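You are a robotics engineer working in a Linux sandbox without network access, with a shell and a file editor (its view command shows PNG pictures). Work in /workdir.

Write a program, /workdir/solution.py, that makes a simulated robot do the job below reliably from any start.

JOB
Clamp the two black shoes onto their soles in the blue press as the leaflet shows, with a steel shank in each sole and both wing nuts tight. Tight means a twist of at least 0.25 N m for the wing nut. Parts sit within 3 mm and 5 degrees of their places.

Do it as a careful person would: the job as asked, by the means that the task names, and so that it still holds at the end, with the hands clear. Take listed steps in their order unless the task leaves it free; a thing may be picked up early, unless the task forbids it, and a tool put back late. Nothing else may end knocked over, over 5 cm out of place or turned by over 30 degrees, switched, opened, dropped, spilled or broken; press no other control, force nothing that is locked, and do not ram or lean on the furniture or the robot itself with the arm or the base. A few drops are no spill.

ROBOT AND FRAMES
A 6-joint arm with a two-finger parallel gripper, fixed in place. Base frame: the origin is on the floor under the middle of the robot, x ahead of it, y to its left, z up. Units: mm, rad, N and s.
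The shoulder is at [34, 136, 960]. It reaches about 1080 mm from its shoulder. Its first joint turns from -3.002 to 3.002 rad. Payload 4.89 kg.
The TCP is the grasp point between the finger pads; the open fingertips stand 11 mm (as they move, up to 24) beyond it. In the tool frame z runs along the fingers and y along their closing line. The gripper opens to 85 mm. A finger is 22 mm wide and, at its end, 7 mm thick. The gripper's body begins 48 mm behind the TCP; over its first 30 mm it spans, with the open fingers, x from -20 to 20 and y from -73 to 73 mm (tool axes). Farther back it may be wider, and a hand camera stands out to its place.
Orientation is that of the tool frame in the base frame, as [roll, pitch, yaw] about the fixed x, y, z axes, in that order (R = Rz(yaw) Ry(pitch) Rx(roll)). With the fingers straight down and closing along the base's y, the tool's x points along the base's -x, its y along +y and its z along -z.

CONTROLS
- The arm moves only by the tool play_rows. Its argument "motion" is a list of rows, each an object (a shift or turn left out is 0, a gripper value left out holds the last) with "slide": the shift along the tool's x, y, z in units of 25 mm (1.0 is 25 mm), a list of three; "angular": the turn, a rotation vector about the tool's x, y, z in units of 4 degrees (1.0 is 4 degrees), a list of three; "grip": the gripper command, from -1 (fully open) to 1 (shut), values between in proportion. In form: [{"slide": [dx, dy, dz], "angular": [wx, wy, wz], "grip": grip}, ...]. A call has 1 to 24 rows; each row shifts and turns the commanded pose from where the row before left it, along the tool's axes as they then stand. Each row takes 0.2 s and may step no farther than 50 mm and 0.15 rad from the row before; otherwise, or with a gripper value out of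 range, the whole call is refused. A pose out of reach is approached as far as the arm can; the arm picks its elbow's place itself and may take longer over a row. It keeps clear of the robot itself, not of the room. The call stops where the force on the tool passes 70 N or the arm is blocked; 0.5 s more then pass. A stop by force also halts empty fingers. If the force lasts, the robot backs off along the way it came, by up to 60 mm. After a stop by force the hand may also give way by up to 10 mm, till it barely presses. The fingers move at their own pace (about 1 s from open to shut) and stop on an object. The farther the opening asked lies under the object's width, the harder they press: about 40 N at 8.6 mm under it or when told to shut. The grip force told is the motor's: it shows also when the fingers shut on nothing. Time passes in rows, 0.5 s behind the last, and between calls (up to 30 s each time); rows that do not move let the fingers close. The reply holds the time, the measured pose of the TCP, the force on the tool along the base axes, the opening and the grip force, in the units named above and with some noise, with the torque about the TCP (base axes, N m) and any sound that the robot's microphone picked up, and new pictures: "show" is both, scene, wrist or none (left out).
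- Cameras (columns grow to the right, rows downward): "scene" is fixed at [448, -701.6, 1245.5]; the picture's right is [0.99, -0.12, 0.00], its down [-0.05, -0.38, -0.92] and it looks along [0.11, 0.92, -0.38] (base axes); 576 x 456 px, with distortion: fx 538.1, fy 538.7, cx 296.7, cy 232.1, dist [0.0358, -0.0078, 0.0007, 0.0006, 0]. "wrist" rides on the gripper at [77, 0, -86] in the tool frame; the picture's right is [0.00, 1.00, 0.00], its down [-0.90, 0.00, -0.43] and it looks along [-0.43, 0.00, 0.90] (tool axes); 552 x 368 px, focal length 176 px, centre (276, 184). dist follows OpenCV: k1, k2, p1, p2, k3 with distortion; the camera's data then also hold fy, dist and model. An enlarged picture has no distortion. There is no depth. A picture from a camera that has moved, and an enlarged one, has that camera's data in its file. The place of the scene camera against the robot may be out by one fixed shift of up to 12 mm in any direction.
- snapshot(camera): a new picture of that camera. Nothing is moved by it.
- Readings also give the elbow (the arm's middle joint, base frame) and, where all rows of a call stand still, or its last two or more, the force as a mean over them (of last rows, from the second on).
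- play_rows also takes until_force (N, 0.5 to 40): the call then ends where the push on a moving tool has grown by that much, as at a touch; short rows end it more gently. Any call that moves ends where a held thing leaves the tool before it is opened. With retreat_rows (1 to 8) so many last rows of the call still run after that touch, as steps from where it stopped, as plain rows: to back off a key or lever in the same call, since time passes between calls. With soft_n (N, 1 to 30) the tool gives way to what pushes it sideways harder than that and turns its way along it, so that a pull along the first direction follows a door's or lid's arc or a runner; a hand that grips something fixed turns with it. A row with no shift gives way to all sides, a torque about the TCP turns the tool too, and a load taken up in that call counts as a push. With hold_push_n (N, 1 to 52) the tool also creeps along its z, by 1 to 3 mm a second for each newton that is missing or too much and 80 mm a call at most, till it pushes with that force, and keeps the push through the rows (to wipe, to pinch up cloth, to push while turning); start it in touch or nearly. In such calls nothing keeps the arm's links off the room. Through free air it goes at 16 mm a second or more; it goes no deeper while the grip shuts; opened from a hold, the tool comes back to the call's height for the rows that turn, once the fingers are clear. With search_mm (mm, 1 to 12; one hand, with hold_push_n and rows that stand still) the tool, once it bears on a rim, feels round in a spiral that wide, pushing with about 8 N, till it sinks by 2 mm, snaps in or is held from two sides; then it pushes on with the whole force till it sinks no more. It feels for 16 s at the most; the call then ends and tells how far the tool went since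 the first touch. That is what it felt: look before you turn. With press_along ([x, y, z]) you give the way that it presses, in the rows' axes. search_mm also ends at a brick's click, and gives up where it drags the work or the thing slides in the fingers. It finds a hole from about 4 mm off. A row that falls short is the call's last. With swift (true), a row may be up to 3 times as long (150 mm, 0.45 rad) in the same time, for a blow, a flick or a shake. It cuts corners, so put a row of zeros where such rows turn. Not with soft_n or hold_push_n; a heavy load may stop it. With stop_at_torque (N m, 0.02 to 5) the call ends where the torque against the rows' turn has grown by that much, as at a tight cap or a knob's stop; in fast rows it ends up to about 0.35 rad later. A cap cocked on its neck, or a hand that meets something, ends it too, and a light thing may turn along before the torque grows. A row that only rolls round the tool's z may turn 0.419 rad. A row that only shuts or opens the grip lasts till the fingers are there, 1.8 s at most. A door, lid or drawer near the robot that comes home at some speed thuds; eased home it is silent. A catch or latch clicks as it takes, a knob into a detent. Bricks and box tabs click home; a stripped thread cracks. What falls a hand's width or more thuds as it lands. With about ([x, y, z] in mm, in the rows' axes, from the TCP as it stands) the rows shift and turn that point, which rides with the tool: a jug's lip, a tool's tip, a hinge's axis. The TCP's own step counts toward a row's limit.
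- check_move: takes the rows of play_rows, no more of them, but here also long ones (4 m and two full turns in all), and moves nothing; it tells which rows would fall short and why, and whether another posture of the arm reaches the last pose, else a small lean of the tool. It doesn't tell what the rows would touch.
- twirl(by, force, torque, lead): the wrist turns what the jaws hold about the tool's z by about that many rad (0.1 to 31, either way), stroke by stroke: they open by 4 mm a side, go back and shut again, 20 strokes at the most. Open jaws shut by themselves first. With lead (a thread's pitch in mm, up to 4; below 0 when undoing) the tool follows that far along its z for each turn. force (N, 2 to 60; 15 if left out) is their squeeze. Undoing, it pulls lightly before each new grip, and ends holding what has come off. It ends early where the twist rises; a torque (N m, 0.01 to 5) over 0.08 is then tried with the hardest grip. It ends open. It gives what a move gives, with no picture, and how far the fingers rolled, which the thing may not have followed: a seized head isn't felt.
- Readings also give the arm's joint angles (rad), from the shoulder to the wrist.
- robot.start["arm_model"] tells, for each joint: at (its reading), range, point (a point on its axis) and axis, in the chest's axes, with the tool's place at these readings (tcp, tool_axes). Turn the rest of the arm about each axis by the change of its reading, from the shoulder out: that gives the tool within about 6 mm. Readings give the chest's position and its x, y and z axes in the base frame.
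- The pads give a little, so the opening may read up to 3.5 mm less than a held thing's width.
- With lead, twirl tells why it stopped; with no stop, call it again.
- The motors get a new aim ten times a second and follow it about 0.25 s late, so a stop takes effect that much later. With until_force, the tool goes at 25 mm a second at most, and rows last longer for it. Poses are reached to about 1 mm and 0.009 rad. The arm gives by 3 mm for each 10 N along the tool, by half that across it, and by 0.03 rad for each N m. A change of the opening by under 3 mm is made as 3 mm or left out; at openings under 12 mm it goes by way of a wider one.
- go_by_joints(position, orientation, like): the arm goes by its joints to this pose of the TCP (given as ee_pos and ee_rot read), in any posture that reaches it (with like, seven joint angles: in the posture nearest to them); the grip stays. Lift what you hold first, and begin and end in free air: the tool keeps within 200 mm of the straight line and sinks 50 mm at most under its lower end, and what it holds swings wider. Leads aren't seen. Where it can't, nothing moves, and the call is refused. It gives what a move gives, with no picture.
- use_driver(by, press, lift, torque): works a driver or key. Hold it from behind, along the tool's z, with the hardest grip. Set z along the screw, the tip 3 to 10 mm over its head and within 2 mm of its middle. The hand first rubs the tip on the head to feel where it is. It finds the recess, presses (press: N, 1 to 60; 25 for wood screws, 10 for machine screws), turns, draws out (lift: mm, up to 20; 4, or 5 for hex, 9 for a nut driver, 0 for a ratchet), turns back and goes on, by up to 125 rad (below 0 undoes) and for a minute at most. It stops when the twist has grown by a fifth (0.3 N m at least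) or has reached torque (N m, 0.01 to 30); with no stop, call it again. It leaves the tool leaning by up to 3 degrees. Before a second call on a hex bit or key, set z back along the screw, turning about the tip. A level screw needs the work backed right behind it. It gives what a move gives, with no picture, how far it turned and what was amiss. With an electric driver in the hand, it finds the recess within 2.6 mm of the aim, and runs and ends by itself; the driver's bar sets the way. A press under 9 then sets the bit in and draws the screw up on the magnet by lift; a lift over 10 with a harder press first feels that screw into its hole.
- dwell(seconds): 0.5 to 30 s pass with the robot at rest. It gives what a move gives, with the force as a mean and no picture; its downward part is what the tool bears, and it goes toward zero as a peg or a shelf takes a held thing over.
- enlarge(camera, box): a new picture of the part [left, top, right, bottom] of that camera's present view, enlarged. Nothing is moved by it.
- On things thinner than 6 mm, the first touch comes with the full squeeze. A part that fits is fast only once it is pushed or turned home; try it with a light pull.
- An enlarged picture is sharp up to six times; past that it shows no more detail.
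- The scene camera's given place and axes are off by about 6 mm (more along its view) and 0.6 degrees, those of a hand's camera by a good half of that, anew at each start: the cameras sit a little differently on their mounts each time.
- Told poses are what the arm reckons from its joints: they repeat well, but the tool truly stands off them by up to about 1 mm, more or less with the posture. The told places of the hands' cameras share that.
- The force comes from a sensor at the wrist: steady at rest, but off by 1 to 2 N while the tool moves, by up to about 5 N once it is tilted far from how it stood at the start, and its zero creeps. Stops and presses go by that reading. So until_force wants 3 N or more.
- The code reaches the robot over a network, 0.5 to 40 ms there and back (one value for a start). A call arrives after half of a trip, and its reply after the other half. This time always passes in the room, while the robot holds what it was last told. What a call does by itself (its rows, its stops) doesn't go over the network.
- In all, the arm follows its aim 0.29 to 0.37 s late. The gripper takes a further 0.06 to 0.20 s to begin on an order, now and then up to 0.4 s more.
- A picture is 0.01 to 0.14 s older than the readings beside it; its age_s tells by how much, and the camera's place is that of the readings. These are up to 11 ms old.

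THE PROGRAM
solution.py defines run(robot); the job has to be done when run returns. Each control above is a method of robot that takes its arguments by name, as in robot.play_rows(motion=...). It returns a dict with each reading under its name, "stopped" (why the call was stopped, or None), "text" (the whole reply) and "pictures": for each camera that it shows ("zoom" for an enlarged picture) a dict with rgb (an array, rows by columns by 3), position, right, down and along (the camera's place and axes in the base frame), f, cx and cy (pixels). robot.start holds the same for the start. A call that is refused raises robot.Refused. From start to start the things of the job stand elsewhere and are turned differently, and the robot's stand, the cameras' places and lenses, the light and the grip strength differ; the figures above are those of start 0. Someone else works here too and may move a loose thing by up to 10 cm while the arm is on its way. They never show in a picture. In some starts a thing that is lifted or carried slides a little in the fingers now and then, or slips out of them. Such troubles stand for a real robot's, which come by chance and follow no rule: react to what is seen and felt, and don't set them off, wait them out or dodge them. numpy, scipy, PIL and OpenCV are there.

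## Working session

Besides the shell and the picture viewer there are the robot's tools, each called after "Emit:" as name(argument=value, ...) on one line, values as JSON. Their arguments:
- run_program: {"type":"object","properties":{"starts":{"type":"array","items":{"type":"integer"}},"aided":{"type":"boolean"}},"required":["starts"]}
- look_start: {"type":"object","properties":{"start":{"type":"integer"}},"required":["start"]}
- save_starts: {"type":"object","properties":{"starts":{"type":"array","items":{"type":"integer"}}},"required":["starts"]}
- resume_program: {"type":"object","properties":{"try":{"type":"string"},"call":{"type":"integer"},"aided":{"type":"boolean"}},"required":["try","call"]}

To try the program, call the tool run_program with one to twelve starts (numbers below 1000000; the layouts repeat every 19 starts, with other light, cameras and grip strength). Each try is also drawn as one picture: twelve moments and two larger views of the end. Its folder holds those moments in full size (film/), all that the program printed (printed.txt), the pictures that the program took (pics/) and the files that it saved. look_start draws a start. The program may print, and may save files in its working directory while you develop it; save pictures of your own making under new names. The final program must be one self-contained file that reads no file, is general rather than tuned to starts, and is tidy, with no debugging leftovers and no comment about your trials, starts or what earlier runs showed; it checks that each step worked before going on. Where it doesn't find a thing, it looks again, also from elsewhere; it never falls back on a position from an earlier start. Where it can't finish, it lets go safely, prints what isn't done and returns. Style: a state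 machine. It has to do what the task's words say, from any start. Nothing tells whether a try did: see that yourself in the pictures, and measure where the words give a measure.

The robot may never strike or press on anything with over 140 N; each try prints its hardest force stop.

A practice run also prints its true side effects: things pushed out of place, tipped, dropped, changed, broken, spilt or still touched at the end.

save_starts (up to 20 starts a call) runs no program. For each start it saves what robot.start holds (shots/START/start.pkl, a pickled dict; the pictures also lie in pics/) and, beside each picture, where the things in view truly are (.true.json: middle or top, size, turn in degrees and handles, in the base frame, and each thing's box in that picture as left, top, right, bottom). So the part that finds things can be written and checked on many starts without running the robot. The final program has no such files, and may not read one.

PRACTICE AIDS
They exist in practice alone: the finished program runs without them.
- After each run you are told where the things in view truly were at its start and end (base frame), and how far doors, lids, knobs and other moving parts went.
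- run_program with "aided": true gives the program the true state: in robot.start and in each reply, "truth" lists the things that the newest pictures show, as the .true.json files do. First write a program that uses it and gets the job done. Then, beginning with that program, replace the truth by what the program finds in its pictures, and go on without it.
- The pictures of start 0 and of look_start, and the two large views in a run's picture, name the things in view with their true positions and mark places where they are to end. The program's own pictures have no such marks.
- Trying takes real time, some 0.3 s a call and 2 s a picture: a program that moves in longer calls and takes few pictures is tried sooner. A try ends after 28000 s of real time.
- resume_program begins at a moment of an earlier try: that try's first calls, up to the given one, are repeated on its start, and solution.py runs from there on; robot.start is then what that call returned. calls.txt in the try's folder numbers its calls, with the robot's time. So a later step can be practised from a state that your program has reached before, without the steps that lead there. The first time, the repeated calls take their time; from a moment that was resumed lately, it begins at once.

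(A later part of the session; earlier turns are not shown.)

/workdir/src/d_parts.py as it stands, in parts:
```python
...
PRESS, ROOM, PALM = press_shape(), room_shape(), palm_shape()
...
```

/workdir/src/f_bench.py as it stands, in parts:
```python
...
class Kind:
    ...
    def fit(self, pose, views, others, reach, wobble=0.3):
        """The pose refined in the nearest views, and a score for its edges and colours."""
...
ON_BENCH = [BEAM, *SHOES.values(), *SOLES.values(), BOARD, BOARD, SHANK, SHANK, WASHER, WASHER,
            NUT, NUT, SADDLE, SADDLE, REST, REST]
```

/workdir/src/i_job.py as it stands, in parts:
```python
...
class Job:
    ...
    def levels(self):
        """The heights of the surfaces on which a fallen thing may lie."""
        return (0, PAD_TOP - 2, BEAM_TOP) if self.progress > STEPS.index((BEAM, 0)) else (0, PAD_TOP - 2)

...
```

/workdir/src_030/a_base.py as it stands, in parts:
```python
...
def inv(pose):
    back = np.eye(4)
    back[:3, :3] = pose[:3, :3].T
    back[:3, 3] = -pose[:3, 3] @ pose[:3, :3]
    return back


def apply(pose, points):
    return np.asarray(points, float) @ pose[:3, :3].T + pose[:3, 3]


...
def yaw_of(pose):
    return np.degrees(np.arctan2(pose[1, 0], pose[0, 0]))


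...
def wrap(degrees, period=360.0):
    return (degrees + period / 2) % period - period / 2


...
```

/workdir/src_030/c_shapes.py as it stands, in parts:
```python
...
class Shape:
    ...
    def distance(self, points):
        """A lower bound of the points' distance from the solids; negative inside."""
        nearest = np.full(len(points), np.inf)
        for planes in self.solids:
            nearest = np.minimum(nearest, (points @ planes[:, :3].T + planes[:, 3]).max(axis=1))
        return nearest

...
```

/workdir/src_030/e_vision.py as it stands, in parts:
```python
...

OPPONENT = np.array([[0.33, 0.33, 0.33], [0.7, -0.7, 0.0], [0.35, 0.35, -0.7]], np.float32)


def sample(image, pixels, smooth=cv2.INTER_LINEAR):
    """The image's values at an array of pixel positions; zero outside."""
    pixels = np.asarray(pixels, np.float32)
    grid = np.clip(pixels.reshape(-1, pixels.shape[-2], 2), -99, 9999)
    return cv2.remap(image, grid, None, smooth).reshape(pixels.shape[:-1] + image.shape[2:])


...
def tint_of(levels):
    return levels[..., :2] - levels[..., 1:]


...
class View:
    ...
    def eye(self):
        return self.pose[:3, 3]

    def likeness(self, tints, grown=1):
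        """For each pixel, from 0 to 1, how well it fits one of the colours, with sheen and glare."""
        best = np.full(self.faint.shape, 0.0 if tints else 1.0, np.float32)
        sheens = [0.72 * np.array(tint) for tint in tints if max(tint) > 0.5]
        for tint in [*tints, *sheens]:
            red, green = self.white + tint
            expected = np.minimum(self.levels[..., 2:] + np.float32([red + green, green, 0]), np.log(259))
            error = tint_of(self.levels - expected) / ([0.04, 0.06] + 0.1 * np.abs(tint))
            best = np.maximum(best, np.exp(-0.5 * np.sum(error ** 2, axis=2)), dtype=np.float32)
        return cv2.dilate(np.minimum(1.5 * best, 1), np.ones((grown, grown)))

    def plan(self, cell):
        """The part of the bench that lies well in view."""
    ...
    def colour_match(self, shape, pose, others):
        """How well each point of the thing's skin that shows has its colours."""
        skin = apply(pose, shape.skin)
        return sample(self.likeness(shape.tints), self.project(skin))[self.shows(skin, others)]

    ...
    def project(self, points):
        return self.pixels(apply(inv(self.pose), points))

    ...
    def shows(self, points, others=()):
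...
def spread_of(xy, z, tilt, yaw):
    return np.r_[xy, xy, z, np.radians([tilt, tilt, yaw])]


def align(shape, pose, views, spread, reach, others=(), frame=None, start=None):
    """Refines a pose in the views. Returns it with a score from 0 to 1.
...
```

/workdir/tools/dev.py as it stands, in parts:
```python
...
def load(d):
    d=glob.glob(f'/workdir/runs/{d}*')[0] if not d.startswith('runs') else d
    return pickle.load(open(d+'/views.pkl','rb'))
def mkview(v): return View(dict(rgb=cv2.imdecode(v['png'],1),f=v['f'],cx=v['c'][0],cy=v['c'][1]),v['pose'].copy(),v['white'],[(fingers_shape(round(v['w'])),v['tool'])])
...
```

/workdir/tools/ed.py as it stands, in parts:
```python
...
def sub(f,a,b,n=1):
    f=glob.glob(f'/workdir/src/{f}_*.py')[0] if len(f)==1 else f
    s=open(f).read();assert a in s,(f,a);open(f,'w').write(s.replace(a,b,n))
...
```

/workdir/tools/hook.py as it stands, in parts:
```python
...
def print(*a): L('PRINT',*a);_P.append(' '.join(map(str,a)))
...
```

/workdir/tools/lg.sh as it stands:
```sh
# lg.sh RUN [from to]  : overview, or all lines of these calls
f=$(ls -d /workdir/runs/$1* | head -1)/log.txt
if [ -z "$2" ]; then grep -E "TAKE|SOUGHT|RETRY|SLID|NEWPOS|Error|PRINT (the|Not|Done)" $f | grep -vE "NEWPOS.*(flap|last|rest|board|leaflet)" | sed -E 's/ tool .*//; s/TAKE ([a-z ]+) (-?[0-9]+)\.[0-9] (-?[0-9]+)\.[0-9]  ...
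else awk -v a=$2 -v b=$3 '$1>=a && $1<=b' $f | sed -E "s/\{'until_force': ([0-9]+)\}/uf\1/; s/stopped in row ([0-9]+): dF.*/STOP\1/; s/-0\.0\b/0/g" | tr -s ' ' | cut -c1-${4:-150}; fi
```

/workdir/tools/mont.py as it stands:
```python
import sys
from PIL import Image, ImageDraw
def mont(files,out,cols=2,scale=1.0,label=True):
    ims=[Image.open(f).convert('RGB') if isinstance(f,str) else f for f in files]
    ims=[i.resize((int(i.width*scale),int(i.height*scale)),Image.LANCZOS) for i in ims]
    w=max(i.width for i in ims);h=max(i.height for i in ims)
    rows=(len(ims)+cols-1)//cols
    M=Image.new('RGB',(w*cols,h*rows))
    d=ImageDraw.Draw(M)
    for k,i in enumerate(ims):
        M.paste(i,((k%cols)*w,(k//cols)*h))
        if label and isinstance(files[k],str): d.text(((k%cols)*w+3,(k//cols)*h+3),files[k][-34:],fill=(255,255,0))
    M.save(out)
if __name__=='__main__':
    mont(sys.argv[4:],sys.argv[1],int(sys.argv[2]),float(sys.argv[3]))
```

View /workdir/v/a.png

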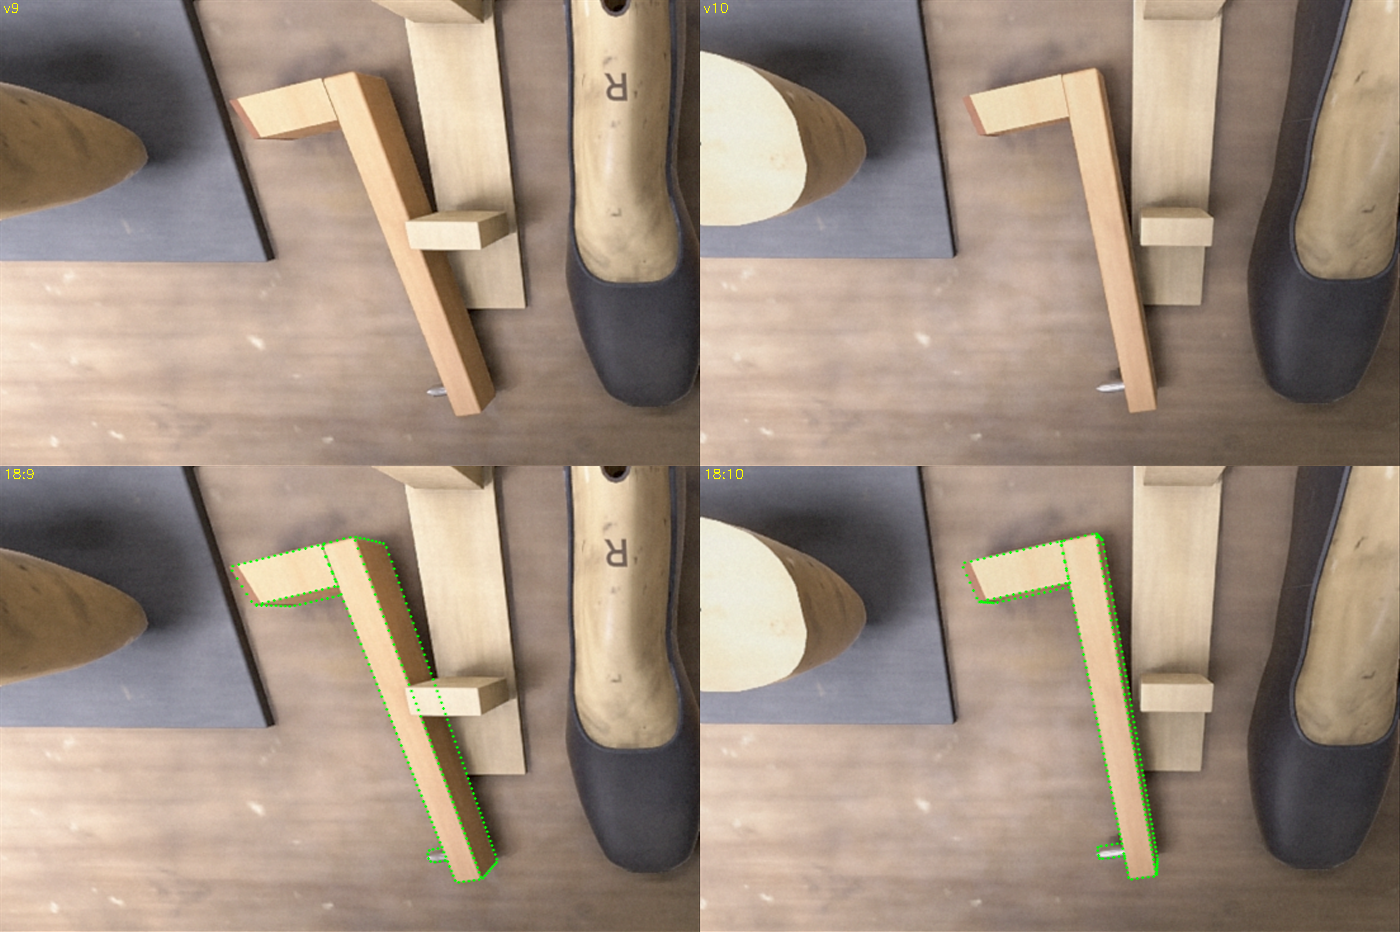

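```bash
cd /workdir && cat tools/dev.py; cat > /tmp/t.py <<'E'
exec(open('/workdir/tools/dev.py').read())
V,F=load('031_start223')
np.set_printoptions(precision=2,suppress=True)
for fi in (18,13,3,4,15,16,0,11):
    n,si,T,ids=F[fi]
    k=ON_BENCH[si]
    for vi in ids:
        v=mkview(V[vi]); sk=apply(T,k.shape.skin)
        if v.shows(sk).mean()<.9: continue
        px=v.project(sk); rgb=sample(v.rgb,px); t=tint_of(sample(v.levels,px))-v.white
        print(k.name,vi,'white',v.white,'rgb',np.median(rgb,0),'tint',np.median(t,0),k.shape.tints,'match',v.colour_match(k.shape,T,[]).mean().round(2), 'edge', round(align(k.shape,T,[v],spread_of(1,1,1,1),1)[1],2))
E
python3 /tmp/t.py
```

```text
import glob,pickle,json,sys,time
from PIL import Image
sys.path.insert(0,'/workdir/tools')
from mont import mont
for f in sorted(glob.glob('/workdir/src/*.py')): exec(compile(open(f).read(),f,'exec'))
np.set_printoptions(precision=2,suppress=True,linewidth=200)
def p6(T): return np.r_[T[:3,3],Rotation.from_matrix(T[:3,:3]).as_euler('xyz',degrees=True)]
def loadpics(d):
    out=[]
    for f in sorted(glob.glob(d+'/pics/*zoom.png')):
        p=json.load(open(f[:-3]+'json'));p['rgb']=np.array(Image.open(f).convert('RGB'));out.append(p)
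    return out
def overlay(view,items,scale=1.5,crop=True,size=None,gamma=.75,others=()):
    P=[view.project(apply(T,view.edges_of(S,T,others)[0][:,0])) for S,T in items]
    P=np.concatenate(P) if P else np.zeros((0,2))
    lo,hi=np.zeros(2),view.size.astype(float)
    if crop and len(P): lo=np.maximum(P.min(0)-15,0);hi=np.minimum(P.max(0)+15,view.size)
    if size: scale=min(size[0]/(hi-lo)[0],size[1]/(hi-lo)[1])
    M=np.array([[scale,0,-lo[0]*scale],[0,scale,-lo[1]*scale]])
    im=cv2.warpAffine((255*(view.rgb/255)**gamma).astype(np.uint8),M,tuple(((hi-lo)*scale).astype(int)),flags=cv2.INTER_CUBIC)
    for p in (P-lo)*scale: cv2.circle(im,tuple(np.round(p*4).astype(int)),3,(0,255,0),-1,cv2.LINE_AA,2)
    return im
def show(ims,cols=1,out='/workdir/v/a.png'): mont([Image.fromarray(i) for i in ims],out,cols)
def gridview(view,T,xr,yr,z,s,grid=10,axes=(0,1,2)):
    xs=np.arange(xr[0],xr[1],1/s);ys=np.arange(yr[1],yr[0],-1/s)
    X,Y=np.meshgrid(xs,ys);P=np.zeros(X.shape+(3,));P[...,axes[0]]=X;P[...,axes[1]]=Y;P[...,axes[2]]=z
    im=np.clip(sample(view.rgb,view.project(apply(T,P)),cv2.INTER_CUBIC),0,255)
    if not grid: return im
    im=(255*(im/255.)**.75).astype(np.uint8)
    for x in range(int(np.ceil(xr[0]/grid))*grid,xr[1],grid):
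        for y in range(int(np.ceil(yr[0]/grid))*grid,yr[1],grid):
            c=(int(round((x-xr[0])*s)),int(round((yr[1]-y)*s)));cv2.circle(im,c,1 if x and y else 2,(0,255,255),-1)
        if x%(2*grid)==0: cv2.putText(im,str(x),(int((x-xr[0])*s)-8,10),0,.35,(255,0,0))
    for y in range(int(np.ceil(yr[0]/grid))*grid,yr[1],grid):
        cv2.putText(im,str(y),(0,int((yr[1]-y)*s)+3),0,.35,(255,0,0))
    return im
def fitshape(build,x0,sig,views,reach=(3,2,1,1),kin=0.3,others=()):
    """build(x)->list of polylines/edges array (N,4,3) of fixed N + Shape for visibility"""
    x0=np.array(x0,float);n=len(x0);x=np.r_[x0,np.zeros(3*len(views))];x0=x.copy();sig=np.r_[np.broadcast_to(sig,n),[kin]*3*len(views)]
    for r in reach:
      for it in range(3):
        global along
        old=along;counts=[]
        def rec(a,b,s):
            p=old(a,b,s);counts.append(len(p));return p
        along=rec;S=build(x[:n]);var=[]
        for k in range(n):
            itc=iter(counts)
            def rep(a,b,s):
                c=next(itc);return a+(b-a)*((np.arange(c)+.5)/c)[:,None]
            along=rep;xx=x[:n].copy();xx[k]+=1e-3*sig[k];var.append(build(xx).points)
        along=old
        A=[];B=[];W=[]
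        for i,v in enumerate(views):
            e,_=v.edges_of(S,np.eye(4),others)
            if len(e)<3: continue
            key={p.tobytes():j for j,p in enumerate(S.points)};idx=[key[p.tobytes()] for p in e[:,0]]
            px,nr=v.trace(e,inv(v.pose));sc=v.focal/np.linalg.norm(e[:,0].mean(0)-v.eye);w=max(.8,r*sc/2)
            o,s,cr=v.crossings(px,nr,2.5*w);ww=cr*np.sqrt(s)*np.exp(-.5*(o/w)**2);j=ww.argmax(1);o=o[np.arange(len(j)),j];ww=ww.max(1);ww=ww/(ww+.3)
            J=np.zeros((len(e),len(x)))
            for k in range(n): J[:,k]=1e3*((v.project(var[k][idx])-px)*nr).sum(1)
            for k in range(3): J[:,n+3*i+k]=((v.project(e[:,0]+np.eye(3)[k]*kin)-px)*nr).sum(1)
            A.append(J);B.append(o);W.append(ww)
        A,B,W=map(np.concatenate,(A,B,W))
        st=np.linalg.solve((A.T*W)@A+np.eye(len(x))*2,A.T@(W*B)-2*(x-x0)/sig)*sig
        x+=st
        for i,v in enumerate(views): v.pose[:3,3]-=st[n+3*i:n+3*i+3]
    print('rms px',np.sqrt((W*B*B).sum()/W.sum()),'w',W.mean(),'kin',np.abs(x[n:]).max())
    return x[:n]
def getv(*names):
    V=pickle.load(open('/workdir/views.pkl','rb'));return [View(V[n][0],inv(V[n][1])@told_pose(V[n][0])@V[n][2]) for n in names]
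def logs():
    out={}
    for f in glob.glob('/workdir/runs/00[89]_*/log.pkl')+glob.glob('/workdir/runs/010_*/log.pkl'): out[int(f.split('start')[1].split('/')[0])]=f
    return dict(sorted(out.items()))
def load(d):
    d=glob.glob(f'/workdir/runs/{d}*')[0] if not d.startswith('runs') else d
    return pickle.load(open(d+'/views.pkl','rb'))
def mkview(v): return View(dict(rgb=cv2.imdecode(v['png'],1),f=v['f'],cx=v['c'][0],cy=v['c'][1]),v['pose'].copy(),v['white'],[(fingers_shape(round(v['w'])),v['tool'])])
def planner_at(run,vi):
    V,F=load(run);v=V[vi];d=glob.glob(f'/workdir/runs/{run}*')[0]
    class R: start=pickle.load(open(f'/workdir/shots/{int(d.split("start")[1])%19}/start.pkl','rb'))
    j=Job(R);a=j.arm;a.frame=v['frame'];a.aim=v['tool'];T=a.frame@a.aim
    a.reading=dict(R.start,ee_pos=T[:3,3],ee_rot=Rotation.from_matrix(T[:3,:3]).as_euler('xyz'),width=v['w'])
    q=a.kinematics.solve(T)
    if q is not None: a.reading['joint angles']=q
    for t,p in zip(j.things,v['things']): t.pose=p
    j.worker.mount=v['mount']
    return j
saddle 9 white [0.08 0.08] rgb [237.47 191.13 144.67] tint [0.14 0.19] ((0.25, 0.34),) match 0.28 edge 0.62
saddle 10 white [0.08 0.08] rgb [228.79 186.05 144.9 ] tint [0.13 0.16] ((0.25, 0.34),) match 0.17 edge 0.62
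saddle 5 white [0.08 0.08] rgb [100.12  71.02  44.34] tint [0.25 0.35] ((0.25, 0.34),) match 1.0 edge 0.8
saddle 6 white [0.08 0.08] rgb [104.94  74.6   47.76] tint [0.25 0.33] ((0.25, 0.34),) match 1.0 edge 0.82
sole 3 white [0.08 0.08] rgb [73.59 46.87 22.01] tint [0.34 0.57] ((0.33, 0.55),) match 0.97 edge 0.75
sole 4 white [0.08 0.08] rgb [82.85 51.94 23.75] tint [0.34 0.57] ((0.33, 0.55),) match 0.98 edge 0.78
sole 5 white [0.08 0.08] rgb [83.9 53.8 26.1] tint [0.33 0.54] ((0.33, 0.55),) match 1.0 edge 0.79
sole 6 white [0.08 0.08] rgb [91.89 59.3  30.23] tint [0.32 0.5 ] ((0.33, 0.55),) match 0.99 edge 0.77
sole 0 white [0.08 0.08] rgb [127.27  83.37  44.98] tint [0.33 0.52] ((0.33, 0.55),) match 1.0 edge 0.82
sole 1 white [0.08 0.08] rgb [142.56  95.08  54.3 ] tint [0.31 0.46] ((0.33, 0.55),) match 0.98 edge 0.8
sole 2 white [0.08 0.08] rgb [135.9   93.8   61.55] tint [0.29 0.38] ((0.33, 0.55),) match 0.91 edge 0.76
sole 3 white [0.08 0.08] rgb [119.28  81.85  48.68] tint [0.3  0.44] ((0.33, 0.55),) match 0.9 edge 0.7
rest 5 white [0.08 0.08] rgb [71.24 58.6  41.68] tint [0.12 0.23] ((0.1, 0.23),) match 0.75 edge 0.44
rest 6 white [0.08 0.08] rgb [100.4   74.08  47.82] tint [0.24 0.32] ((0.1, 0.23),) match 0.35 edge 0.42
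rest 0 white [0.08 0.08] rgb [218.69 193.73 162.24] tint [0.04 0.09] ((0.1, 0.23),) match 0.46 edge 0.66
rest 1 white [0.08 0.08] rgb [225.63 199.04 164.21] tint [0.05 0.09] ((0.1, 0.23),) match 0.4 edge 0.73
rest 2 white [0.08 0.08] rgb [185.29 159.45 134.07] tint [0.06 0.11] ((0.1, 0.23),) match 0.41 edge 0.76
beam 3 white [0.08 0.08] rgb [78.35 28.91 25.24] tint [0.83 0.  ] ((0.81, 0.01),) match 0.82 edge 0.76
beam 4 white [0.08 0.08] rgb [91.02 34.66 30.78] tint [0.85 0.01] ((0.81, 0.01),) match 1.0 edge 0.92
beam 5 white [0.08 0.08] rgb [96.67 37.13 33.67] tint [0.8  0.01] ((0.81, 0.01),) match 0.97 edge 0.79
beam 6 white [0.08 0.08] rgb [104.78  43.94  41.35] tint [ 0.75 -0.02] ((0.81, 0.01),) match 0.93 edge 0.75
wing nut 0 white [0.08 0.08] rgb [105.46  77.37  28.93] tint [0.21 0.76] ((0.22, 0.8),) match 1.0 edge 0.73
wing nut 1 white [0.08 0.08] rgb [112.6   81.53  29.83] tint [0.22 0.77] ((0.22, 0.8),) match 1.0 edge 0.82
wing nut 2 white [0.08 0.08] rgb [119.92  88.63  35.8 ] tint [0.2 0.7] ((0.22, 0.8),) match 0.99 edge 0.81
wing nut 3 white [0.08 0.08] rgb [133.37  99.99  41.19] tint [0.2  0.69] ((0.22, 0.8),) match 0.98 edge 0.73
```

```bash
cd /workdir && cat tools/es.sh; ls tools; cat > /tmp/t.py <<'E'
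exec(open('/workdir/tools/dev.py').read())
from multiprocessing import Pool
def one(d):
    try: V,F=pickle.load(open(d+'/views.pkl','rb'))
    except Exception: return []
    if len(V)<9: return []
    out=[]
    things=V[8]['things']
    others=[(k.shape,T) for k,T in zip(ON_BENCH,things) if T is not None]+[(PRESS,np.eye(4)),(ROOM,np.eye(4))]
    for vi in range(7):
        v=mkview(V[vi])
        for k,T in zip(ON_BENCH,things):
            if T is None or abs(T[1,3]-v.eye[1])>160: continue
            sk=apply(T,k.shape.skin); sh=v.shows(sk,[o for o in others if o[1] is not T])
            if sh.mean()<.6: continue
            px=v.project(sk[sh]); rgb=np.median(sample(v.rgb,px),0); t=np.median(tint_of(sample(v.levels,px)),0)-v.white
            g=np.array([[x,y,0] for x in range(-90,91,15) for y in range(-90,91,15)])+T[:3,3]*[1,1,0]
            g=g[(g[:,0]>-160)]
            g=g[v.shows(g,others)]
            for s,at in others: g=g[s.distance(apply(inv(at),g+[0,0,2]))>5] if len(g) else g
            if len(g)<5: continue
            px=v.project(g); trgb=np.median(sample(v.rgb,px),0); tt=np.median(tint_of(sample(v.levels,px)),0)-v.white
            out.append((d,vi,k.name,rgb,t,trgb,tt,v.colour_match(k.shape,T,[o for o in others if o[1] is not T]).mean(),T[:2,3]))
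    return out
D=[d for d in sorted(glob.glob('runs/0*_start*')) if d>='runs/022' and d[5:8] not in('029',)]
with Pool(8) as p: R=sum(p.map(one,D),[])
pickle.dump(R,open('/tmp/tints.pkl','wb'))
import matplotlib; matplotlib.use('Agg')
E
nproc; OMP_NUM_THREADS=1 timeout 550 python3 /tmp/t.py 2>&1 | tail -3
```

```text
export OMP_NUM_THREADS=1 OPENBLAS_NUM_THREADS=1; python3 tools/evalsurvey.py 0 1 2 3 4 5 6 7 8 > /tmp/o1 2>&1 & python3 tools/evalsurvey.py 9 10 11 12 13 14 15 16 17 18 >/tmp/o2 2>&1; wait; cat /tmp/o1 /tmp/o2 | sed 's/  */ /g'
collect.py
dev.py
ed.py
es.sh
evalsurvey.py
ex.py
explore1.py
hook.py
ih.py
lay.py
lg.py
lg.sh
m0.py
m1.py
m2.py
m3.py
m4.py
m5.py
mk.sh
mm.py
mont.py
ph.py
pl.py
putshoe.py
sv.py
sw.py
tr.sh
2
    import matplotlib; matplotlib.use('Agg')
    ^^^^^^^^^^^^^^^^^
ModuleNotFoundError: No module named 'matplotlib'
```

```bash
cd /workdir && cat > /tmp/t2.py <<'E'
import pickle,numpy as np
np.set_printoptions(precision=2,suppress=True,linewidth=200)
R=pickle.load(open('/tmp/tints.pkl','rb'))
print(len({r[0] for r in R}))
tt=np.array([r[6] for r in R]);print('table',np.percentile(tt,[1,5,25,50,75,95,99],axis=0).T)
for n in sorted({r[2] for r in R}):
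    r=[x for x in R if x[2]==n];t=np.array([x[4] for x in r]);tt=np.array([x[6] for x in r]);m=np.array([x[7] for x in r]);b=np.array([x[3].max() for x in r])
    print(n,len(r),'tint pct',np.percentile(t,[1,5,50,95,99],axis=0).T.round(2).tolist(),'corr table',[np.corrcoef(t[:,i],tt[:,i])[0,1].round(2) for i in (0,1)],'corr bright',[np.corrcoef(t[:,i],b)[0,1].round(2) for i in (0,1)],'match pct',np.percentile(m,[1,5,25]))
r=sorted([x for x in R if x[2]=='saddle'],key=lambda x:x[7])[:14]
for x in r: print(x[0][5:],x[1],x[3].round(),x[4],'table',x[5].round(),x[6],round(x[7],2),x[8].round())
E
python3 /tmp/t2.py
```

```text
55
table [[0.1  0.11 0.13 0.14 0.14 0.15 0.17]
 [0.08 0.12 0.14 0.15 0.16 0.19 0.21]]
beam 110 tint pct [[0.74, 0.76, 0.81, 0.9, 0.92], [-0.01, -0.01, 0.01, 0.04, 0.05]] corr table [np.float64(0.66), np.float64(0.66)] corr bright [np.float64(0.18), np.float64(0.31)] match pct [0.72 0.83 0.97]
board 238 tint pct [[-0.08, -0.06, -0.05, -0.04, -0.04], [-0.17, -0.13, -0.1, -0.08, -0.08]] corr table [np.float64(0.69), np.float64(0.84)] corr bright [np.float64(-0.29), np.float64(-0.31)] match pct [0.61 0.98 0.99]
rest 157 tint pct [[-0.02, -0.0, 0.1, 0.11, 0.13], [0.02, 0.07, 0.21, 0.24, 0.26]] corr table [np.float64(0.76), np.float64(0.75)] corr bright [np.float64(-0.89), np.float64(-0.87)] match pct [0.55 0.76 0.95]
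saddle 115 tint pct [[-0.03, 0.01, 0.25, 0.27, 0.27], [0.08, 0.16, 0.34, 0.37, 0.39]] corr table [np.float64(0.75), np.float64(0.76)] corr bright [np.float64(-0.84), np.float64(-0.75)] match pct [0.42 0.65 0.97]
shank 221 tint pct [[-0.03, -0.03, -0.02, -0.0, 0.01], [-0.1, -0.09, -0.06, -0.03, -0.02]] corr table [np.float64(0.33), np.float64(0.65)] corr bright [np.float64(-0.32), np.float64(-0.32)] match pct [0.9  0.98 1.  ]
shoe 220 tint pct [[-0.01, 0.01, 0.1, 0.11, 0.12], [0.01, 0.12, 0.22, 0.25, 0.27]] corr table [np.float64(0.51), np.float64(0.47)] corr bright [np.float64(-0.84), np.float64(-0.78)] match pct [0.71 0.77 0.93]
sole 220 tint pct [[0.21, 0.26, 0.33, 0.35, 0.36], [0.36, 0.41, 0.53, 0.56, 0.58]] corr table [np.float64(0.67), np.float64(0.68)] corr bright [np.float64(-0.81), np.float64(-0.56)] match pct [0.83 0.95 0.99]
washer 259 tint pct [[-0.04, -0.03, -0.02, -0.0, 0.01], [-0.11, -0.1, -0.07, -0.04, -0.02]] corr table [np.float64(0.18), np.float64(0.33)] corr bright [np.float64(-0.33), np.float64(-0.33)] match pct [0.78 0.94 1.  ]
wing nut 195 tint pct [[0.05, 0.18, 0.22, 0.24, 0.25], [0.47, 0.69, 0.76, 0.84, 0.85]] corr table [np.float64(0.4), np.float64(0.4)] corr bright [np.float64(-0.7), np.float64(-0.52)] match pct [0.86 0.96 0.99]
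031_start227 0 [236. 208. 173.] [0.12 0.13] table [118. 109.  97.] [0.09 0.05] 0.22 [ 152. -513.]
027_start128 0 [235. 215. 172.] [0.04 0.16] table [163. 139. 117.] [0.12 0.12] 0.41 [ 110. -497.]
024_start12 0 [163. 141. 108.] [0.18 0.19] table [85. 75. 60.] [0.13 0.14] 0.48 [  32. -487.]
023_start12 0 [162. 140. 107.] [0.17 0.19] table [84. 74. 59.] [0.12 0.14] 0.48 [  32. -487.]
027_start120 0 [181. 143. 101.] [0.19 0.22] table [139. 116.  92.] [0.12 0.13] 0.63 [  95. -474.]
025_start104 0 [238. 223. 177.] [0.03 0.19] table [170. 149. 128.] [0.11 0.11] 0.63 [   4. -505.]
026_start104 0 [238. 224. 178.] [0.03 0.19] table [171. 148. 128.] [0.11 0.12] 0.66 [   4. -504.]
030_start214 0 [224. 181. 133.] [0.17 0.23] table [126. 107.  88.] [0.13 0.12] 0.66 [  50. -485.]
027_start131 0 [198. 153. 112.] [0.2  0.28] table [103.  84.  68.] [0.13 0.14] 0.7 [  13. -481.]
022_start12 0 [182. 151. 112.] [0.22 0.33] table [83. 74. 60.] [0.12 0.14] 0.76 [  32. -487.]
025_start96 0 [254. 254. 215.] [-0.01  0.1 ] table [169. 156. 148.] [0.06 0.02] 0.78 [  87. -526.]
028_start201 0 [254. 217. 161.] [0.12 0.25] table [189. 163. 140.] [0.11 0.12] 0.8 [ -16. -481.]
027_start125 0 [220. 180. 134.] [0.19 0.25] table [170. 159. 144.] [0.08 0.07] 0.87 [ -16. -481.]
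027_start115 0 [255. 254. 220.] [-0.03  0.08] table [199. 172. 149.] [0.1  0.08] 0.89 [  87. -525.]
```

```bash
cd /workdir && cat tools/ed.py; cp -r src src_031; cat > /tmp/e.py <<'E'
exec(open('/workdir/tools/ed.py').read())
sub('e','''        best = np.full(self.faint.shape, 0.0 if tints else 1.0, np.float32)
        sheens = [0.72 * np.array(tint) for tint in tints if max(tint) > 0.5]
        for tint in [*tints, *sheens]:
            red, green = self.white + tint
            expected = np.minimum(self.levels[..., 2:] + np.float32([red + green, green, 0]), np.log(259))
            error = tint_of(self.levels - expected) / ([0.04, 0.06] + 0.1 * np.abs(tint))
            best = np.maximum(best, np.exp(-0.5 * np.sum(error ** 2, axis=2)), dtype=np.float32)
''','''        best = np.full(self.faint.shape, 0.0 if tints else 1.0, np.float32)
        red, green, blue = cv2.split(self.levels)
        glare = np.clip((np.exp(red) - 136) / 90, 0, 1)
        for tint, washed in itertools.product(tints, (0, 0.5, 1)):
            depth = 1 - washed * np.maximum(0.5 * glare, 0.28 * (max(tint) > 0.5))
            warm, yellow = (white + depth * part for white, part in zip(self.white.tolist(), tint))
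            red_off, green_off = red - np.minimum(blue + yellow + warm, WHITE_OUT), green - np.minimum(blue + yellow, WHITE_OUT)
            errors = (red_off - green_off) / (0.04 + 0.1 * depth * abs(tint[0])), green_off / (0.06 + 0.1 * depth * abs(tint[1]))
            best = np.maximum(best, np.exp(-0.5 * (errors[0] ** 2 + errors[1] ** 2)))
''')
sub('e','''0.35, 0.35, -0.7]], np.float32)
''','''0.35, 0.35, -0.7]], np.float32)
WHITE_OUT = float(np.log(259))
''')
E
python3 /tmp/e.py; cat > /tmp/t3.py <<'E'
exec(open('/workdir/tools/dev.py').read())
V,F=load('031_start223')
for fi in (14,18,13,3,4,15,16,0,11):
    n,si,T,ids=F[fi]; k=ON_BENCH[si]; vs=[mkview(V[i]) for i in ids]
    t=time.time(); l=vs[0].likeness(k.shape.tints); dt=time.time()-t
    print(k.name,round(k.fit(T,vs,[],2)[1],2),l.dtype,round(dt,3))
E
python3 /tmp/t3.py; bash tools/lg.sh 031_start227 470 600 170 | grep -v "== CH"
```

```text
import glob
def sub(f,a,b,n=1):
    f=glob.glob(f'/workdir/src/{f}_*.py')[0] if len(f)==1 else f
    s=open(f).read();assert a in s,(f,a);open(f,'w').write(s.replace(a,b,n))
def between(f,a,b,new):
    f=glob.glob(f'/workdir/src/{f}_*.py')[0] if len(f)==1 else f
    s=open(f).read();i=s.index(a);j=s.index(b,i+1) if b else len(s);open(f,'w').write(s[:i]+new+s[j:])
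saddle 0.75 float32 0.014
saddle 0.78 float32 0.01
saddle 0.81 float32 0.011
sole 0.76 float32 0.01
sole 0.77 float32 0.01
rest 0.37 float32 0.01
rest 0.8 float32 0.011
beam 0.81 float32 0.008
wing nut 0.79 float32 0.011
470 #126 held 0.88 0.2 [1.0 0 -1.4 0.0 0.4 0.0] washer v [103] -20.1 116.1 157.7 0 0.1 -0.2 s=0.82 | err [ 0.3 0.7 -0.4] 0.0 tilt 0
471 play uf7 -20.3 116.1 164.0 0.0 0.1 -0.5 w 26.5 ff 40.9 F [0.8 0.4 0.8] M [-0.06, 0.11, 0.02] 
472 play -20.3 116.1 164.0 0.0 0.1 -0.5 w 38.9 ff 0.0 F [1. 0.3 0.9] M [-0.04, 0.14, 0.01] 
478 play 19.8 -13.8 217.3 0 0.1 0.0 w 85.1 ff 0.2 F [0.9 0.7 0.3] M [-0.07, 0.13, -0.01] 
480 #128 settle washer v [105] -20.8 115.7 138.8 -4.5 0.9 0 s=0.73 | err [-0.5 0.4 0.7] 0 tilt 0
480 == FETCH cpu 70 
480 TAKE washer -20.8 115.7 138.8 -4.5 0.9 0 tool -20.4 117.6 163.7 -1.5 4.3 59.9 w 27 cpu 70
483 #130 settle washer v [106] -20.3 115.9 137.5 0 0 0 s=0.86 | err [ 0. 0.6 -0.6] 0.0 tilt 0
484 play -19.3 122.9 233.1 -1.5 4.5 60.1 w 38.9 ff 0.0 F [1. 0.4 0.2] M [-0.04, 0.12, -0.02] 
485 play uf10 -20.0 115.9 187.3 0.1 0.3 60.2 w 38.9 ff 0.2 F [0.8 0.2 1. ] M [-0.04, 0.09, 0.0] 
487 #131 settle washer v [107] -20.3 115.9 137.6 0.0 0 0 s=0.82 | err [ 0. 0.5 -0.5] 0.0 tilt 0
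488 play uf6 -19.6 115.6 159.8 0.1 0.0 60.1 w 38.9 ff 0.0 F [0.1 1.3 3.9] M [-0.19, 0.11, 0.0] 
490 #132 settle washer v [108] -20.3 115.9 137.8 0 0 0 s=0.79 | err [-0. 0.5 -0.3] 0.0 tilt 0
491 play -19.3 115.4 161.7 0.1 -0.1 60.1 w 24.5 ff 41.1 F [0.8 0.5 6. ] M [-0.05, 0.21, 0] 
493 RETRY the washer has nearly slipped out of the fingers
493 PRINT FETCH: the washer has nearly slipped out of the fingers
493 == RECOVER cpu 70 
495 play uf15 -20.0 115.4 170.3 0.5 0.1 60.1 w 9.5 ff 40.6 F [ 3.5 1.8 -4. ] M [-0.18, 0.1, -0.06] stopped in row 1: the force on the tool passed its limit at 72 N (the r
496 RETRY the arm stopped: stopped in row 1: the force on the tool passed its limit at 72 N (the readings are from after the stop); the commanded pose is now the measured
497 play uf7 -20.0 115.4 170.3 0.6 0.0 60.1 w 9.5 ff 41.1 F [ 4.7 1.1 -3.6] M [-0.07, -0.24, -0.03] STOP3
498 play -20.0 115.4 170.3 0.6 0.0 60.0 w 17.3 ff 0.1 F [1.1 0.7 0. ] M [-0.06, 0.13, -0.02] stops so far: 1, the hardest at 72 N
499 play -20.0 115.4 170.3 0.6 0.0 60.0 w 28.4 ff 0.0 F [1.1 0.7 0.2] M [-0.09, 0.15, -0.02] stops so far: 1, the hardest at 72 N
500 play -19.9 115.4 170.4 0.6 0.0 60.0 w 39.2 ff 0.1 F [1.1 0.7 0.2] M [-0.08, 0.13, -0.02] stops so far: 1, the hardest at 72 N
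502 == SEARCH cpu 70 
504 play -20.8 45.3 259.1 0.1 0.3 0.0 w 84.8 ff 0.1 F [0.8 1. 0.2] M [-0.17, 0.11, 0.0] stops so far: 1, the hardest at 72 N
509 #133 search washer v [110] -20.3 116.1 138.2 0 0.4 0 s=0.91 | err [ 0.7 -0. 0.2] 0 tilt 0
515 #134 search washer v [112] -20.5 116.1 138.2 -0.3 -0.2 0 s=0.80 | err [0.5 0. 0.1] 0 tilt 0
515 SOUGHT washer [-21 116 146] true ([-21, 116, 139], 0) found 0 | err [0.5 0. 0.1] 0 
520 #136 settle washer v [114] -20.6 116.1 138.1 0.0 0 0 s=0.70 | err [0.5 0. 0.1] 0 tilt 0
520 == FETCH cpu 74 
520 TAKE washer -119.8 -352.0 18.7 0 -0.4 0.0 tool -120.0 -352.0 43.6 0.3 -0.2 -60.0 w 27 cpu 74
523 #138 settle washer v [115] -119.8 -351.6 19.4 0 0 0.0 s=0.84 | err [0.1 0.5 1.3] 0 tilt 0
524 play -120.8 -351.7 113.8 0.4 -0.3 -60.2 w 38.9 ff 0.0 F [0.7 0.7 0.2] M [-0.06, 0.08, 0.0] stops so far: 1, the hardest at 72 N
525 play uf10 -120.2 -351.9 69.6 0.0 -0.1 -60.2 w 38.9 ff 0.0 F [0.8 0.5 0.9] M [-0.08, 0.09, 0.01] stops so far: 1, the hardest at 72 N
527 #139 settle washer v [116] -119.8 -351.5 19.4 0 0 0.0 s=0.80 | err [0.1 0.5 1.3] 0 tilt 0
528 play uf6 -120.6 -351.4 40.6 0.0 -0.1 -60.2 w 38.9 ff 0.0 F [0.8 0.3 1. ] M [-0.04, 0.11, 0.01] stops so far: 1, the hardest at 72 N
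530 #140 settle washer v [117] -119.8 -351.5 19.3 0 0 0.0 s=0.78 | err [0.1 0.5 1.2] 0 tilt 0
531 play -120.5 -351.5 40.7 0.0 -0.1 -60.2 w 24.5 ff 40.6 F [0.8 0.5 0.9] M [-0.04, 0.1, 0.02] stops so far: 1, the hardest at 72 N
534 #141 held 0.68 0.3 [-0.7 0 1.3 0.1 -1.7 -0.1] washer v [118] -120.0 -352.0 48.5 0 0 0.0 s=0.66 | err [-0. 0.1 0.4] 0 tilt 0
534 == PLACE cpu 74 -19.8 -116.2 137.9 0.0 0.0 30.0 tool -19.8 -116.2 162.9 0 0 -30.0
537 #142 held 0.87 0.1 [0.5 0 -0.7 0.0 0.4 -0.3] washer v [119] -20.2 -116.1 184.9 0.1 0.2 30.1 s=0.84 | err [0.1 0.5 0.8] 0 tilt 0
538 play uf10 -19.8 -115.6 183.8 -0.1 0.1 -30.2 w 24.5 ff 41.0 F [0.7 0.7 0.8] M [-0.09, 0.09, 0.02] stops so far: 1, the hardest at 72 N
542 #143 held 0.87 0.1 [0.6 0 -0.8 0 0.6 -0.2] washer v [120] -19.6 -116.1 158.0 0.3 0 30.2 s=0.84 | err [-0. -0.2 0.9] 0 tilt 0
543 play uf7 -19.8 -115.9 164.0 0.2 0.2 -30.1 w 24.5 ff 40.7 F [0.6 0.2 1.3] M [-0.03, 0.07, 0.02] stops so far: 1, the hardest at 72 N
544 play -19.9 -115.8 163.9 -0.2 -0.1 -30.1 w 28.4 ff 0.0 F [0.8 0.2 1.1] M [-0.04, 0.09, 0.02] stops so far: 1, the hardest at 72 N
545 play -19.9 -115.8 163.9 -0.2 -0.1 -30.1 w 39.6 ff 0.0 F [0.8 0.2 1. ] M [-0.01, 0.11, 0.02] stops so far: 1, the hardest at 72 N
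551 play 20.8 13.6 217.9 0 0.2 -0.2 w 85.1 ff 0.0 F [0.6 0.3 0.5] M [-0.06, 0.04, 0.0] stops so far: 1, the hardest at 72 N
553 #145 settle washer v [122] -19.5 -116.4 138.2 0 0.0 30.0 s=0.75 | err [-0.7 0.2 0.1] 0.0 tilt 0
553 == SURVEY cpu 75 
574 #146 search wing nut v [129] -25.2 -481.3 13.4 -117.3 2.4 0.0 s=0.37 | err [ 139.1 -355.2 -2.5] -41.0 tilt 0
574 == SEARCH cpu 93 
577 NEWPOS near heel flap of the upper [ -88.7 -620.8 66.1] -45 None
580 #147 search wing nut v [131] -163.7 -117.7 1.0 0.2 -0.1 41.0 s=0.75 | err [ 0.8 -1.1 0.5] 0.0 tilt 0
586 #148 search wing nut v [133] -164.2 -116.9 0.3 0 0.3 41.3 s=0.73 | err [ 0.4 -0.3 -0.1] 0.3 tilt 0
586 SOUGHT wing nut [ -25 -481 13] true ([-165, -117, 11], 0) found 0 | err [ 0.4 -0.3 -0.1] 0.3 
586 == FETCH cpu 102 
586 TAKE wing nut -164.2 -116.9 0.3 0 0.3 41.3 tool -164.1 -116.8 25.7 -0.1 0.3 18.8 w 18.7 cpu 102
589 #165 settle wing nut v [134] -163.9 -117.0 -0.9 0 0 41.1 s=0.73 | err [ 0.6 -0.4 -1.4] 0.1 tilt 0
590 play -163.6 -116.7 95.5 0 0.2 18.7 w 30.8 ff 0.0 F [1.2 0.2 0.7] M [-0.01, 0.14, 0] stops so far: 1, the hardest at 72 N
591 play uf10 -163.5 -117.0 49.8 0 0.2 18.7 w 30.8 ff 0.1 F [0.7 0.4 0.7] M [-0.04, 0.07, 0.01] stops so far: 1, the hardest at 72 N
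593 #166 settle wing nut v [135] -164.0 -117.0 -0.8 0 0 41.1 s=0.74 | err [ 0.6 -0.3 -1.3] 0.1 tilt 0
594 play uf6 -163.7 -116.6 24.3 0 0.2 18.7 w 30.8 ff 0.2 F [0.8 0.3 0.4] M [-0.03, 0.1, 0.01] stops so far: 1, the hardest at 72 N
596 #167 settle wing nut v [136] -164.2 -117.0 -0.3 0 0 41.0 s=0.72 | err [ 0.4 -0.3 -0.7] 0.0 tilt 0
597 play -163.7 -116.7 24.5 -0.1 -0.3 18.7 w 18.7 ff 40.9 F [0.9 0.4 0.7] M [-0.08, 0.11, 0.01] stops so far: 1, the hardest at 72 N
600 #168 held 0.72 0.2 [-0.5 0 0.5 0.1 -1.0 -0.1] wing nut v [137] -164.4 -116.9 29.5 0 0.0 41.2 s=0.71 | err [ 0.1 -0.3 -0.9] 0.2 tilt 1
600 == PLACE cpu 103 -19.8 116.2 149.0 0.0 0.0 112.5 tool -19.8 116.2 174.4 0.0 0 90.0
```

```bash
cd /workdir && bash tools/lg.sh 031_start220 138 240 170 | grep -vE "== CH|play [-0-9]" | sed 's/ F \[.*M \[[^]]*\]//' | cut -c1-150
```

```text
145 #43 settle shank v [30] -30.7 52.8 27.2 1.5 -2.1 179.4 s=0.96 | err [ 0.2 -0.2 -0.2] 0.3 tilt 2
145 == NUDGE cpu 48 
148 play uf4 -85.0 52.8 52.1 -0.2 0.1 -0.3 w 0.0 ff 14.1 
149 play uf8 -82.9 52.9 52.3 -0.2 0.1 -0.3 w 0.0 ff 18.3 STOP4
156 #45 settle shank v [32] -30.4 52.7 26.4 1.5 -1.8 179.5 s=0.95 | err [-0.2 0.4 -0.9] 0.4 tilt 2
156 == FETCH cpu 49 
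156 TAKE shank -30.4 52.7 26.4 1.5 -1.8 179.5 tool -58.5 53.6 52.8 -1.5 1.8 -0.5 w 12.6 cpu 49
159 #47 settle shank v [33] -29.1 52.5 24.2 0.0 0 179.4 s=0.93 | err [ 1. 0.2 -3.2] 0.3 tilt 2
161 play uf10 -57.9 52.4 74.7 0.4 0 -0.3 w 24.8 ff 0.1 
163 #48 settle shank v [34] -30.3 52.6 26.6 0.1 -1.6 179.3 s=0.96 | err [-0.2 0.3 -0.8] 0.3 tilt 2
164 play uf6 -58.4 52.8 52.9 0.0 1.6 -0.4 w 24.8 ff 0.0 STOP10
166 #49 settle shank v [35] -29.6 52.6 25.1 0.0 0 179.3 s=0.90 | err [ 0.6 0.2 -1.2] 0.3 tilt 0
168 RETRY the fingers missed the shank
168 PRINT FETCH: the fingers missed the shank
168 == RECOVER cpu 49 
171 == SEARCH cpu 49 
177 #51 settle shank v [37] -30.1 52.9 25.6 0.0 0 179.3 s=0.94 | err [ 0.1 0.5 -0.8] 0.3 tilt 0
177 == FETCH cpu 50 
177 TAKE shank -99.9 390.6 18.0 0.2 0 90.0 tool -99.8 361.6 43.4 0.2 0 90.0 w 12.6 cpu 50
180 #53 settle shank v [38] -100.3 390.8 17.6 0 0 90.1 s=0.95 | err [ 0.2 -0.2 -0.8] 0.0 tilt 0
182 play uf10 -99.3 362.1 68.8 0 0.1 90.1 w 24.8 ff 0.0 
184 #54 settle shank v [39] -100.2 390.7 17.7 0 0 90.1 s=0.96 | err [ 0.3 -0.3 -0.7] 0.0 tilt 0
185 play uf6 -99.4 361.4 41.4 0 0.1 90.1 w 24.8 ff 0.1 
187 #55 settle shank v [40] -100.3 390.7 17.7 0 0 90.1 s=0.96 | err [ 0.3 -0.3 -0.7] 0.0 tilt 0
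191 #56 held 0.91 0.2 [-1.0 0.0 1.3 0.0 -0.7 0] shank v [41] -99.6 390.9 46.9 0.0 0.0 90.4 s=0.87 | err [ 0.2 0.6 -1.5] 0.3 tilt 0
191 == PLACE cpu 51 -30.4 -53.2 25.1 0.0 0.0 0.6 tool -59.4 -53.4 50.6 0.0 0 0.6
195 #57 held 0.91 0.1 [-0.9 0.0 1.2 0.0 -0.6 0.0] shank v [42] -30.4 -53.6 57.2 0.1 -0.1 0.5 s=0.88 | err [ 0.3 -0.6 -1.1] 0.4 tilt 0
196 play uf10 -59.9 -54.0 58.2 0.1 0 0.2 w 0.0 ff 19.5 stopped in row 6: the held thing left the tool; the commanded pose is now
197 RETRY the shank has slipped out of the fingers
197 PRINT PLACE: the shank has slipped out of the fingers
197 == RECOVER cpu 51 
200 == SEARCH cpu 51 
207 #58 search shank v [44] -30.4 -53.7 25.2 -5.6 -0.1 -179.3 s=0.92 | err [-0.3 -0.1 -1.2] -0.3 tilt 0
213 #59 search shank v [46] -31.0 -53.7 26.5 -0.5 0.5 0.7 s=0.88 | err [-1. -0. 0.1] -0.4 tilt 0
213 SOUGHT shank [-31 -54 34] true ([-30, -54, 27], 0) found 1 | err [-1. -0. 0.1] -0.4 
219 #61 settle sole v [48] 0 -49.2 22.6 0.0 0 0.7 s=0.83 | err [-0.4 0.1 -0. ] -0.4 tilt 0
225 #63 settle shank v [50] -30.1 52.7 25.8 0.0 0 179.4 s=0.92 | err [ 0. 0.3 -0.6] 0.3 tilt 0
230 #65 settle shank v [52] -30.8 -53.9 25.8 0.0 0.0 0.7 s=0.90 | err [-0.8 -0.2 -0.6] -0.4 tilt 0
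230 == FETCH cpu 57 
230 TAKE shoe 64.4 364.1 -0.1 0.5 0.1 0.1 tool 59.1 366.5 36.2 0.6 28.1 0.9 w 53 cpu 57
233 #67 settle shoe v [53] 64.0 363.8 -0.1 0.0 0 0.1 s=0.79 | err [ 0.5 0.4 -0.1] 0.0 tilt 0
235 play uf10 70.9 366.2 58.5 0.1 28.1 0.6 w 67.2 ff 0.2 
237 #68 settle shoe v [54] 63.9 363.8 -0.1 0.0 0 0.1 s=0.78 | err [ 0.4 0.4 -0.1] 0.1 tilt 0
238 play uf6 58.9 366.4 36.4 0.1 28.1 0.6 w 67.2 ff 0.2 
240 #69 settle shoe v [55] 63.9 363.8 -0.1 0.0 0 0.1 s=0.78 | err [ 0.4 0.4 -0.1] 0.0 tilt 0
```

```bash
cd /workdir && cat > tools/fin.py <<'E'
exec(open('/workdir/tools/dev.py').read())
np.set_printoptions(precision=1)
for d in sorted(sum([glob.glob(f'runs/{a}*') for a in sys.argv[1:]],[])):
    if 'PRINT Done' not in open(d+'/log.txt').read(): continue
    V,F=load(d);Fi=inv(V[-1]['frame']);last={}
    for v in V:
        for t in v['truth'] or []:
            if 'tilt' not in t: continue
            c=apply(Fi,t['centre'])
            if abs(c[1])<135 and abs(c[0])<100:
                n=[k for k in('gum','shank','black','press saddle','beam','washer','wing nut') if k in t['name']]
                if n: last[n[0],int(np.sign(round(c[1]/40)))]=(c,wrap(t['yaw']+yaw_of(Fi),180),t['tilt'])
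    s=d[5:]
    for n in('gum','black','press saddle'):
        for sd in(1,-1):
            c,y,t=last[n,sd];s+=f' |{n[:3]} {c[0]:.1f} {c[1]*sd:.1f} y{y*sd:.0f} t{t}'
    print(s)
E
python3 tools/fin.py 026 030 031; ls runs/031_start220; grep -o '"name": "[^"]*"' shots/0/pics/*scene.true.json | sort | uniq -c
```

```text
026_start104 |gum 1.3 49.0 y-1 t0 |gum 1.1 50.0 y0 t0 |bla 0.3 49.0 y-0 t0 |bla 0.1 49.0 y-1 t0 |pre -0.7 50.0 y-0 t0 |pre -0.9 50.0 y0 t0
026_start108 |gum 0.5 48.6 y0 t0 |gum -0.9 49.0 y-0 t0 |bla 1.2 47.9 y0 t0 |bla -1.6 49.7 y-0 t0 |pre 0.5 48.6 y0 t0 |pre -2.3 49.0 y-0 t0
026_start97 |gum 0.4 48.9 y-1 t0 |gum 1.1 49.4 y-0 t0 |bla 0.4 48.9 y-1 t0 |bla 0.4 48.7 y-0 t0 |pre 0.4 50.3 y0 t0 |pre 0.4 50.1 y-0 t0
026_start99 |gum -0.4 48.8 y-0 t0 |gum 0.2 49.5 y0 t0 |bla -1.9 48.8 y-0 t0 |bla -0.5 48.8 y0 t0 |pre -2.6 50.9 y-0 t0 |pre -1.2 49.5 y0 t0
030_start210 |gum 0.3 47.4 y-0 t0 |gum 0.9 49.5 y0 t0 |bla -0.4 48.1 y-0 t0 |bla -0.6 49.5 y-1 t0 |pre -1.9 49.5 y-0 t0 |pre -2.0 50.9 y0 t0
030_start211 |gum 0.1 49.1 y0 t0 |gum 1.0 49.2 y-1 t0 |bla 0.8 48.4 y0 t0 |bla -0.4 49.2 y-1 t0 |pre 0.1 49.1 y0 t0 |pre -1.9 50.6 y-0 t0
030_start212 |gum -0.2 50.9 y0 t0 |gum 0.6 48.8 y-1 t0 |bla -0.9 51.6 y1 t0 |bla 0.6 48.8 y-1 t0 |pre -0.9 50.2 y0 t0 |pre -1.5 49.5 y-0 t0
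030_start213 |gum -0.1 48.7 y-0 t0 |gum 0.4 49.6 y-1 t0 |bla -0.9 48.0 y-0 t0 |bla 0.4 49.6 y0 t0 |pre -1.6 48.7 y-0 t0 |pre -1.0 51.0 y0 t0
030_start215 |gum 0.1 48.1 y0 t0 |gum 0.8 48.8 y-0 t0 |bla -0.6 48.8 y0 t0 |bla -0.6 48.8 y-0 t0 |pre -2.0 48.8 y0 t0 |pre -1.3 49.5 y-0 t0
030_start216 |gum 0.7 48.8 y-0 t0 |gum -0.1 49.5 y0 t0 |bla 2.1 48.8 y-0 t0 |bla -0.1 49.5 y-1 t0 |pre 0.0 49.5 y-0 t0 |pre -1.5 50.9 y0 t0
030_start217 |gum 0.6 49.2 y-1 t0 |gum 0.0 49.1 y-0 t0 |bla 0.6 49.2 y0 t0 |bla 0.0 49.1 y-0 t0 |pre -0.8 49.2 y0 t0 |pre -1.4 49.1 y-0 t0
031_start219 |gum -0.1 48.8 y-0 t0 |gum -0.8 48.1 y0 t0 |bla -0.1 48.8 y-0 t0 |bla -0.1 47.4 y0 t0 |pre -1.5 48.8 y-0 t0 |pre -0.8 48.1 y0 t0
031_start220 |gum 0.3 48.9 y0 t0 |gum -0.3 49.4 y-1 t0 |bla 0.3 48.9 y0 t0 |bla -1.0 50.1 y-1 t0 |pre -0.4 49.6 y0 t0 |pre -1.7 53.7 y1 t0
031_start221 |gum 0.4 49.6 y0 t0 |gum 0.6 47.9 y-0 t0 |bla 0.4 49.6 y0 t0 |bla 0.6 47.9 y-0 t0 |pre -1.0 49.6 y0 t0 |pre -0.9 47.9 y-0 t0
031_start222 |gum -0.0 49.1 y-1 t0 |gum -0.1 48.5 y0 t0 |bla -0.7 48.3 y-1 t0 |bla 0.6 49.2 y0 t0 |pre -2.1 49.8 y-0 t0 |pre -0.1 49.9 y0 t0
031_start224 |gum 0.5 49.8 y0 t0 |gum 0.5 49.1 y-0 t0 |bla -0.9 49.8 y0 t0 |bla -0.2 48.4 y-1 t0 |pre -1.6 50.6 y0 t0 |pre -0.9 50.6 y-0 t0
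031_start226 |gum 0.4 48.7 y-0 t0 |gum 1.8 48.9 y0 t0 |bla -0.3 48.0 y-0 t0 |bla 1.1 49.6 y0 t0 |pre -1.7 49.4 y-0 t0 |pre -0.3 49.6 y0 t0
031_start227 |gum -0.5 48.9 y0 t0 |gum 1.6 49.4 y-0 t0 |bla -0.5 48.9 y0 t0 |bla 0.9 48.7 y-0 t0 |pre -2.6 49.6 y0 t0 |pre 0.2 49.4 y-0 t0
031_start237 |gum 0.5 48.6 y0 t0 |gum 0.6 49.4 y-1 t0 |bla 0.5 48.6 y0 t0 |bla -0.4 48.4 y-1 t0 |pre -1.5 48.6 y0 t0 |pre -1.4 49.4 y-0 t0
calls.txt
film
film.png
log.txt
pics
printed.txt
solution.py
views.pkl
      1 "name": "left black shoe without sole"
      1 "name": "left gum cup sole"
      1 "name": "press beam"
      2 "name": "press saddle"
      2 "name": "press washer"
      1 "name": "right black shoe without sole"
      1 "name": "right gum cup sole"
      2 "name": "steel shank"
      2 "name": "wing nut"
```

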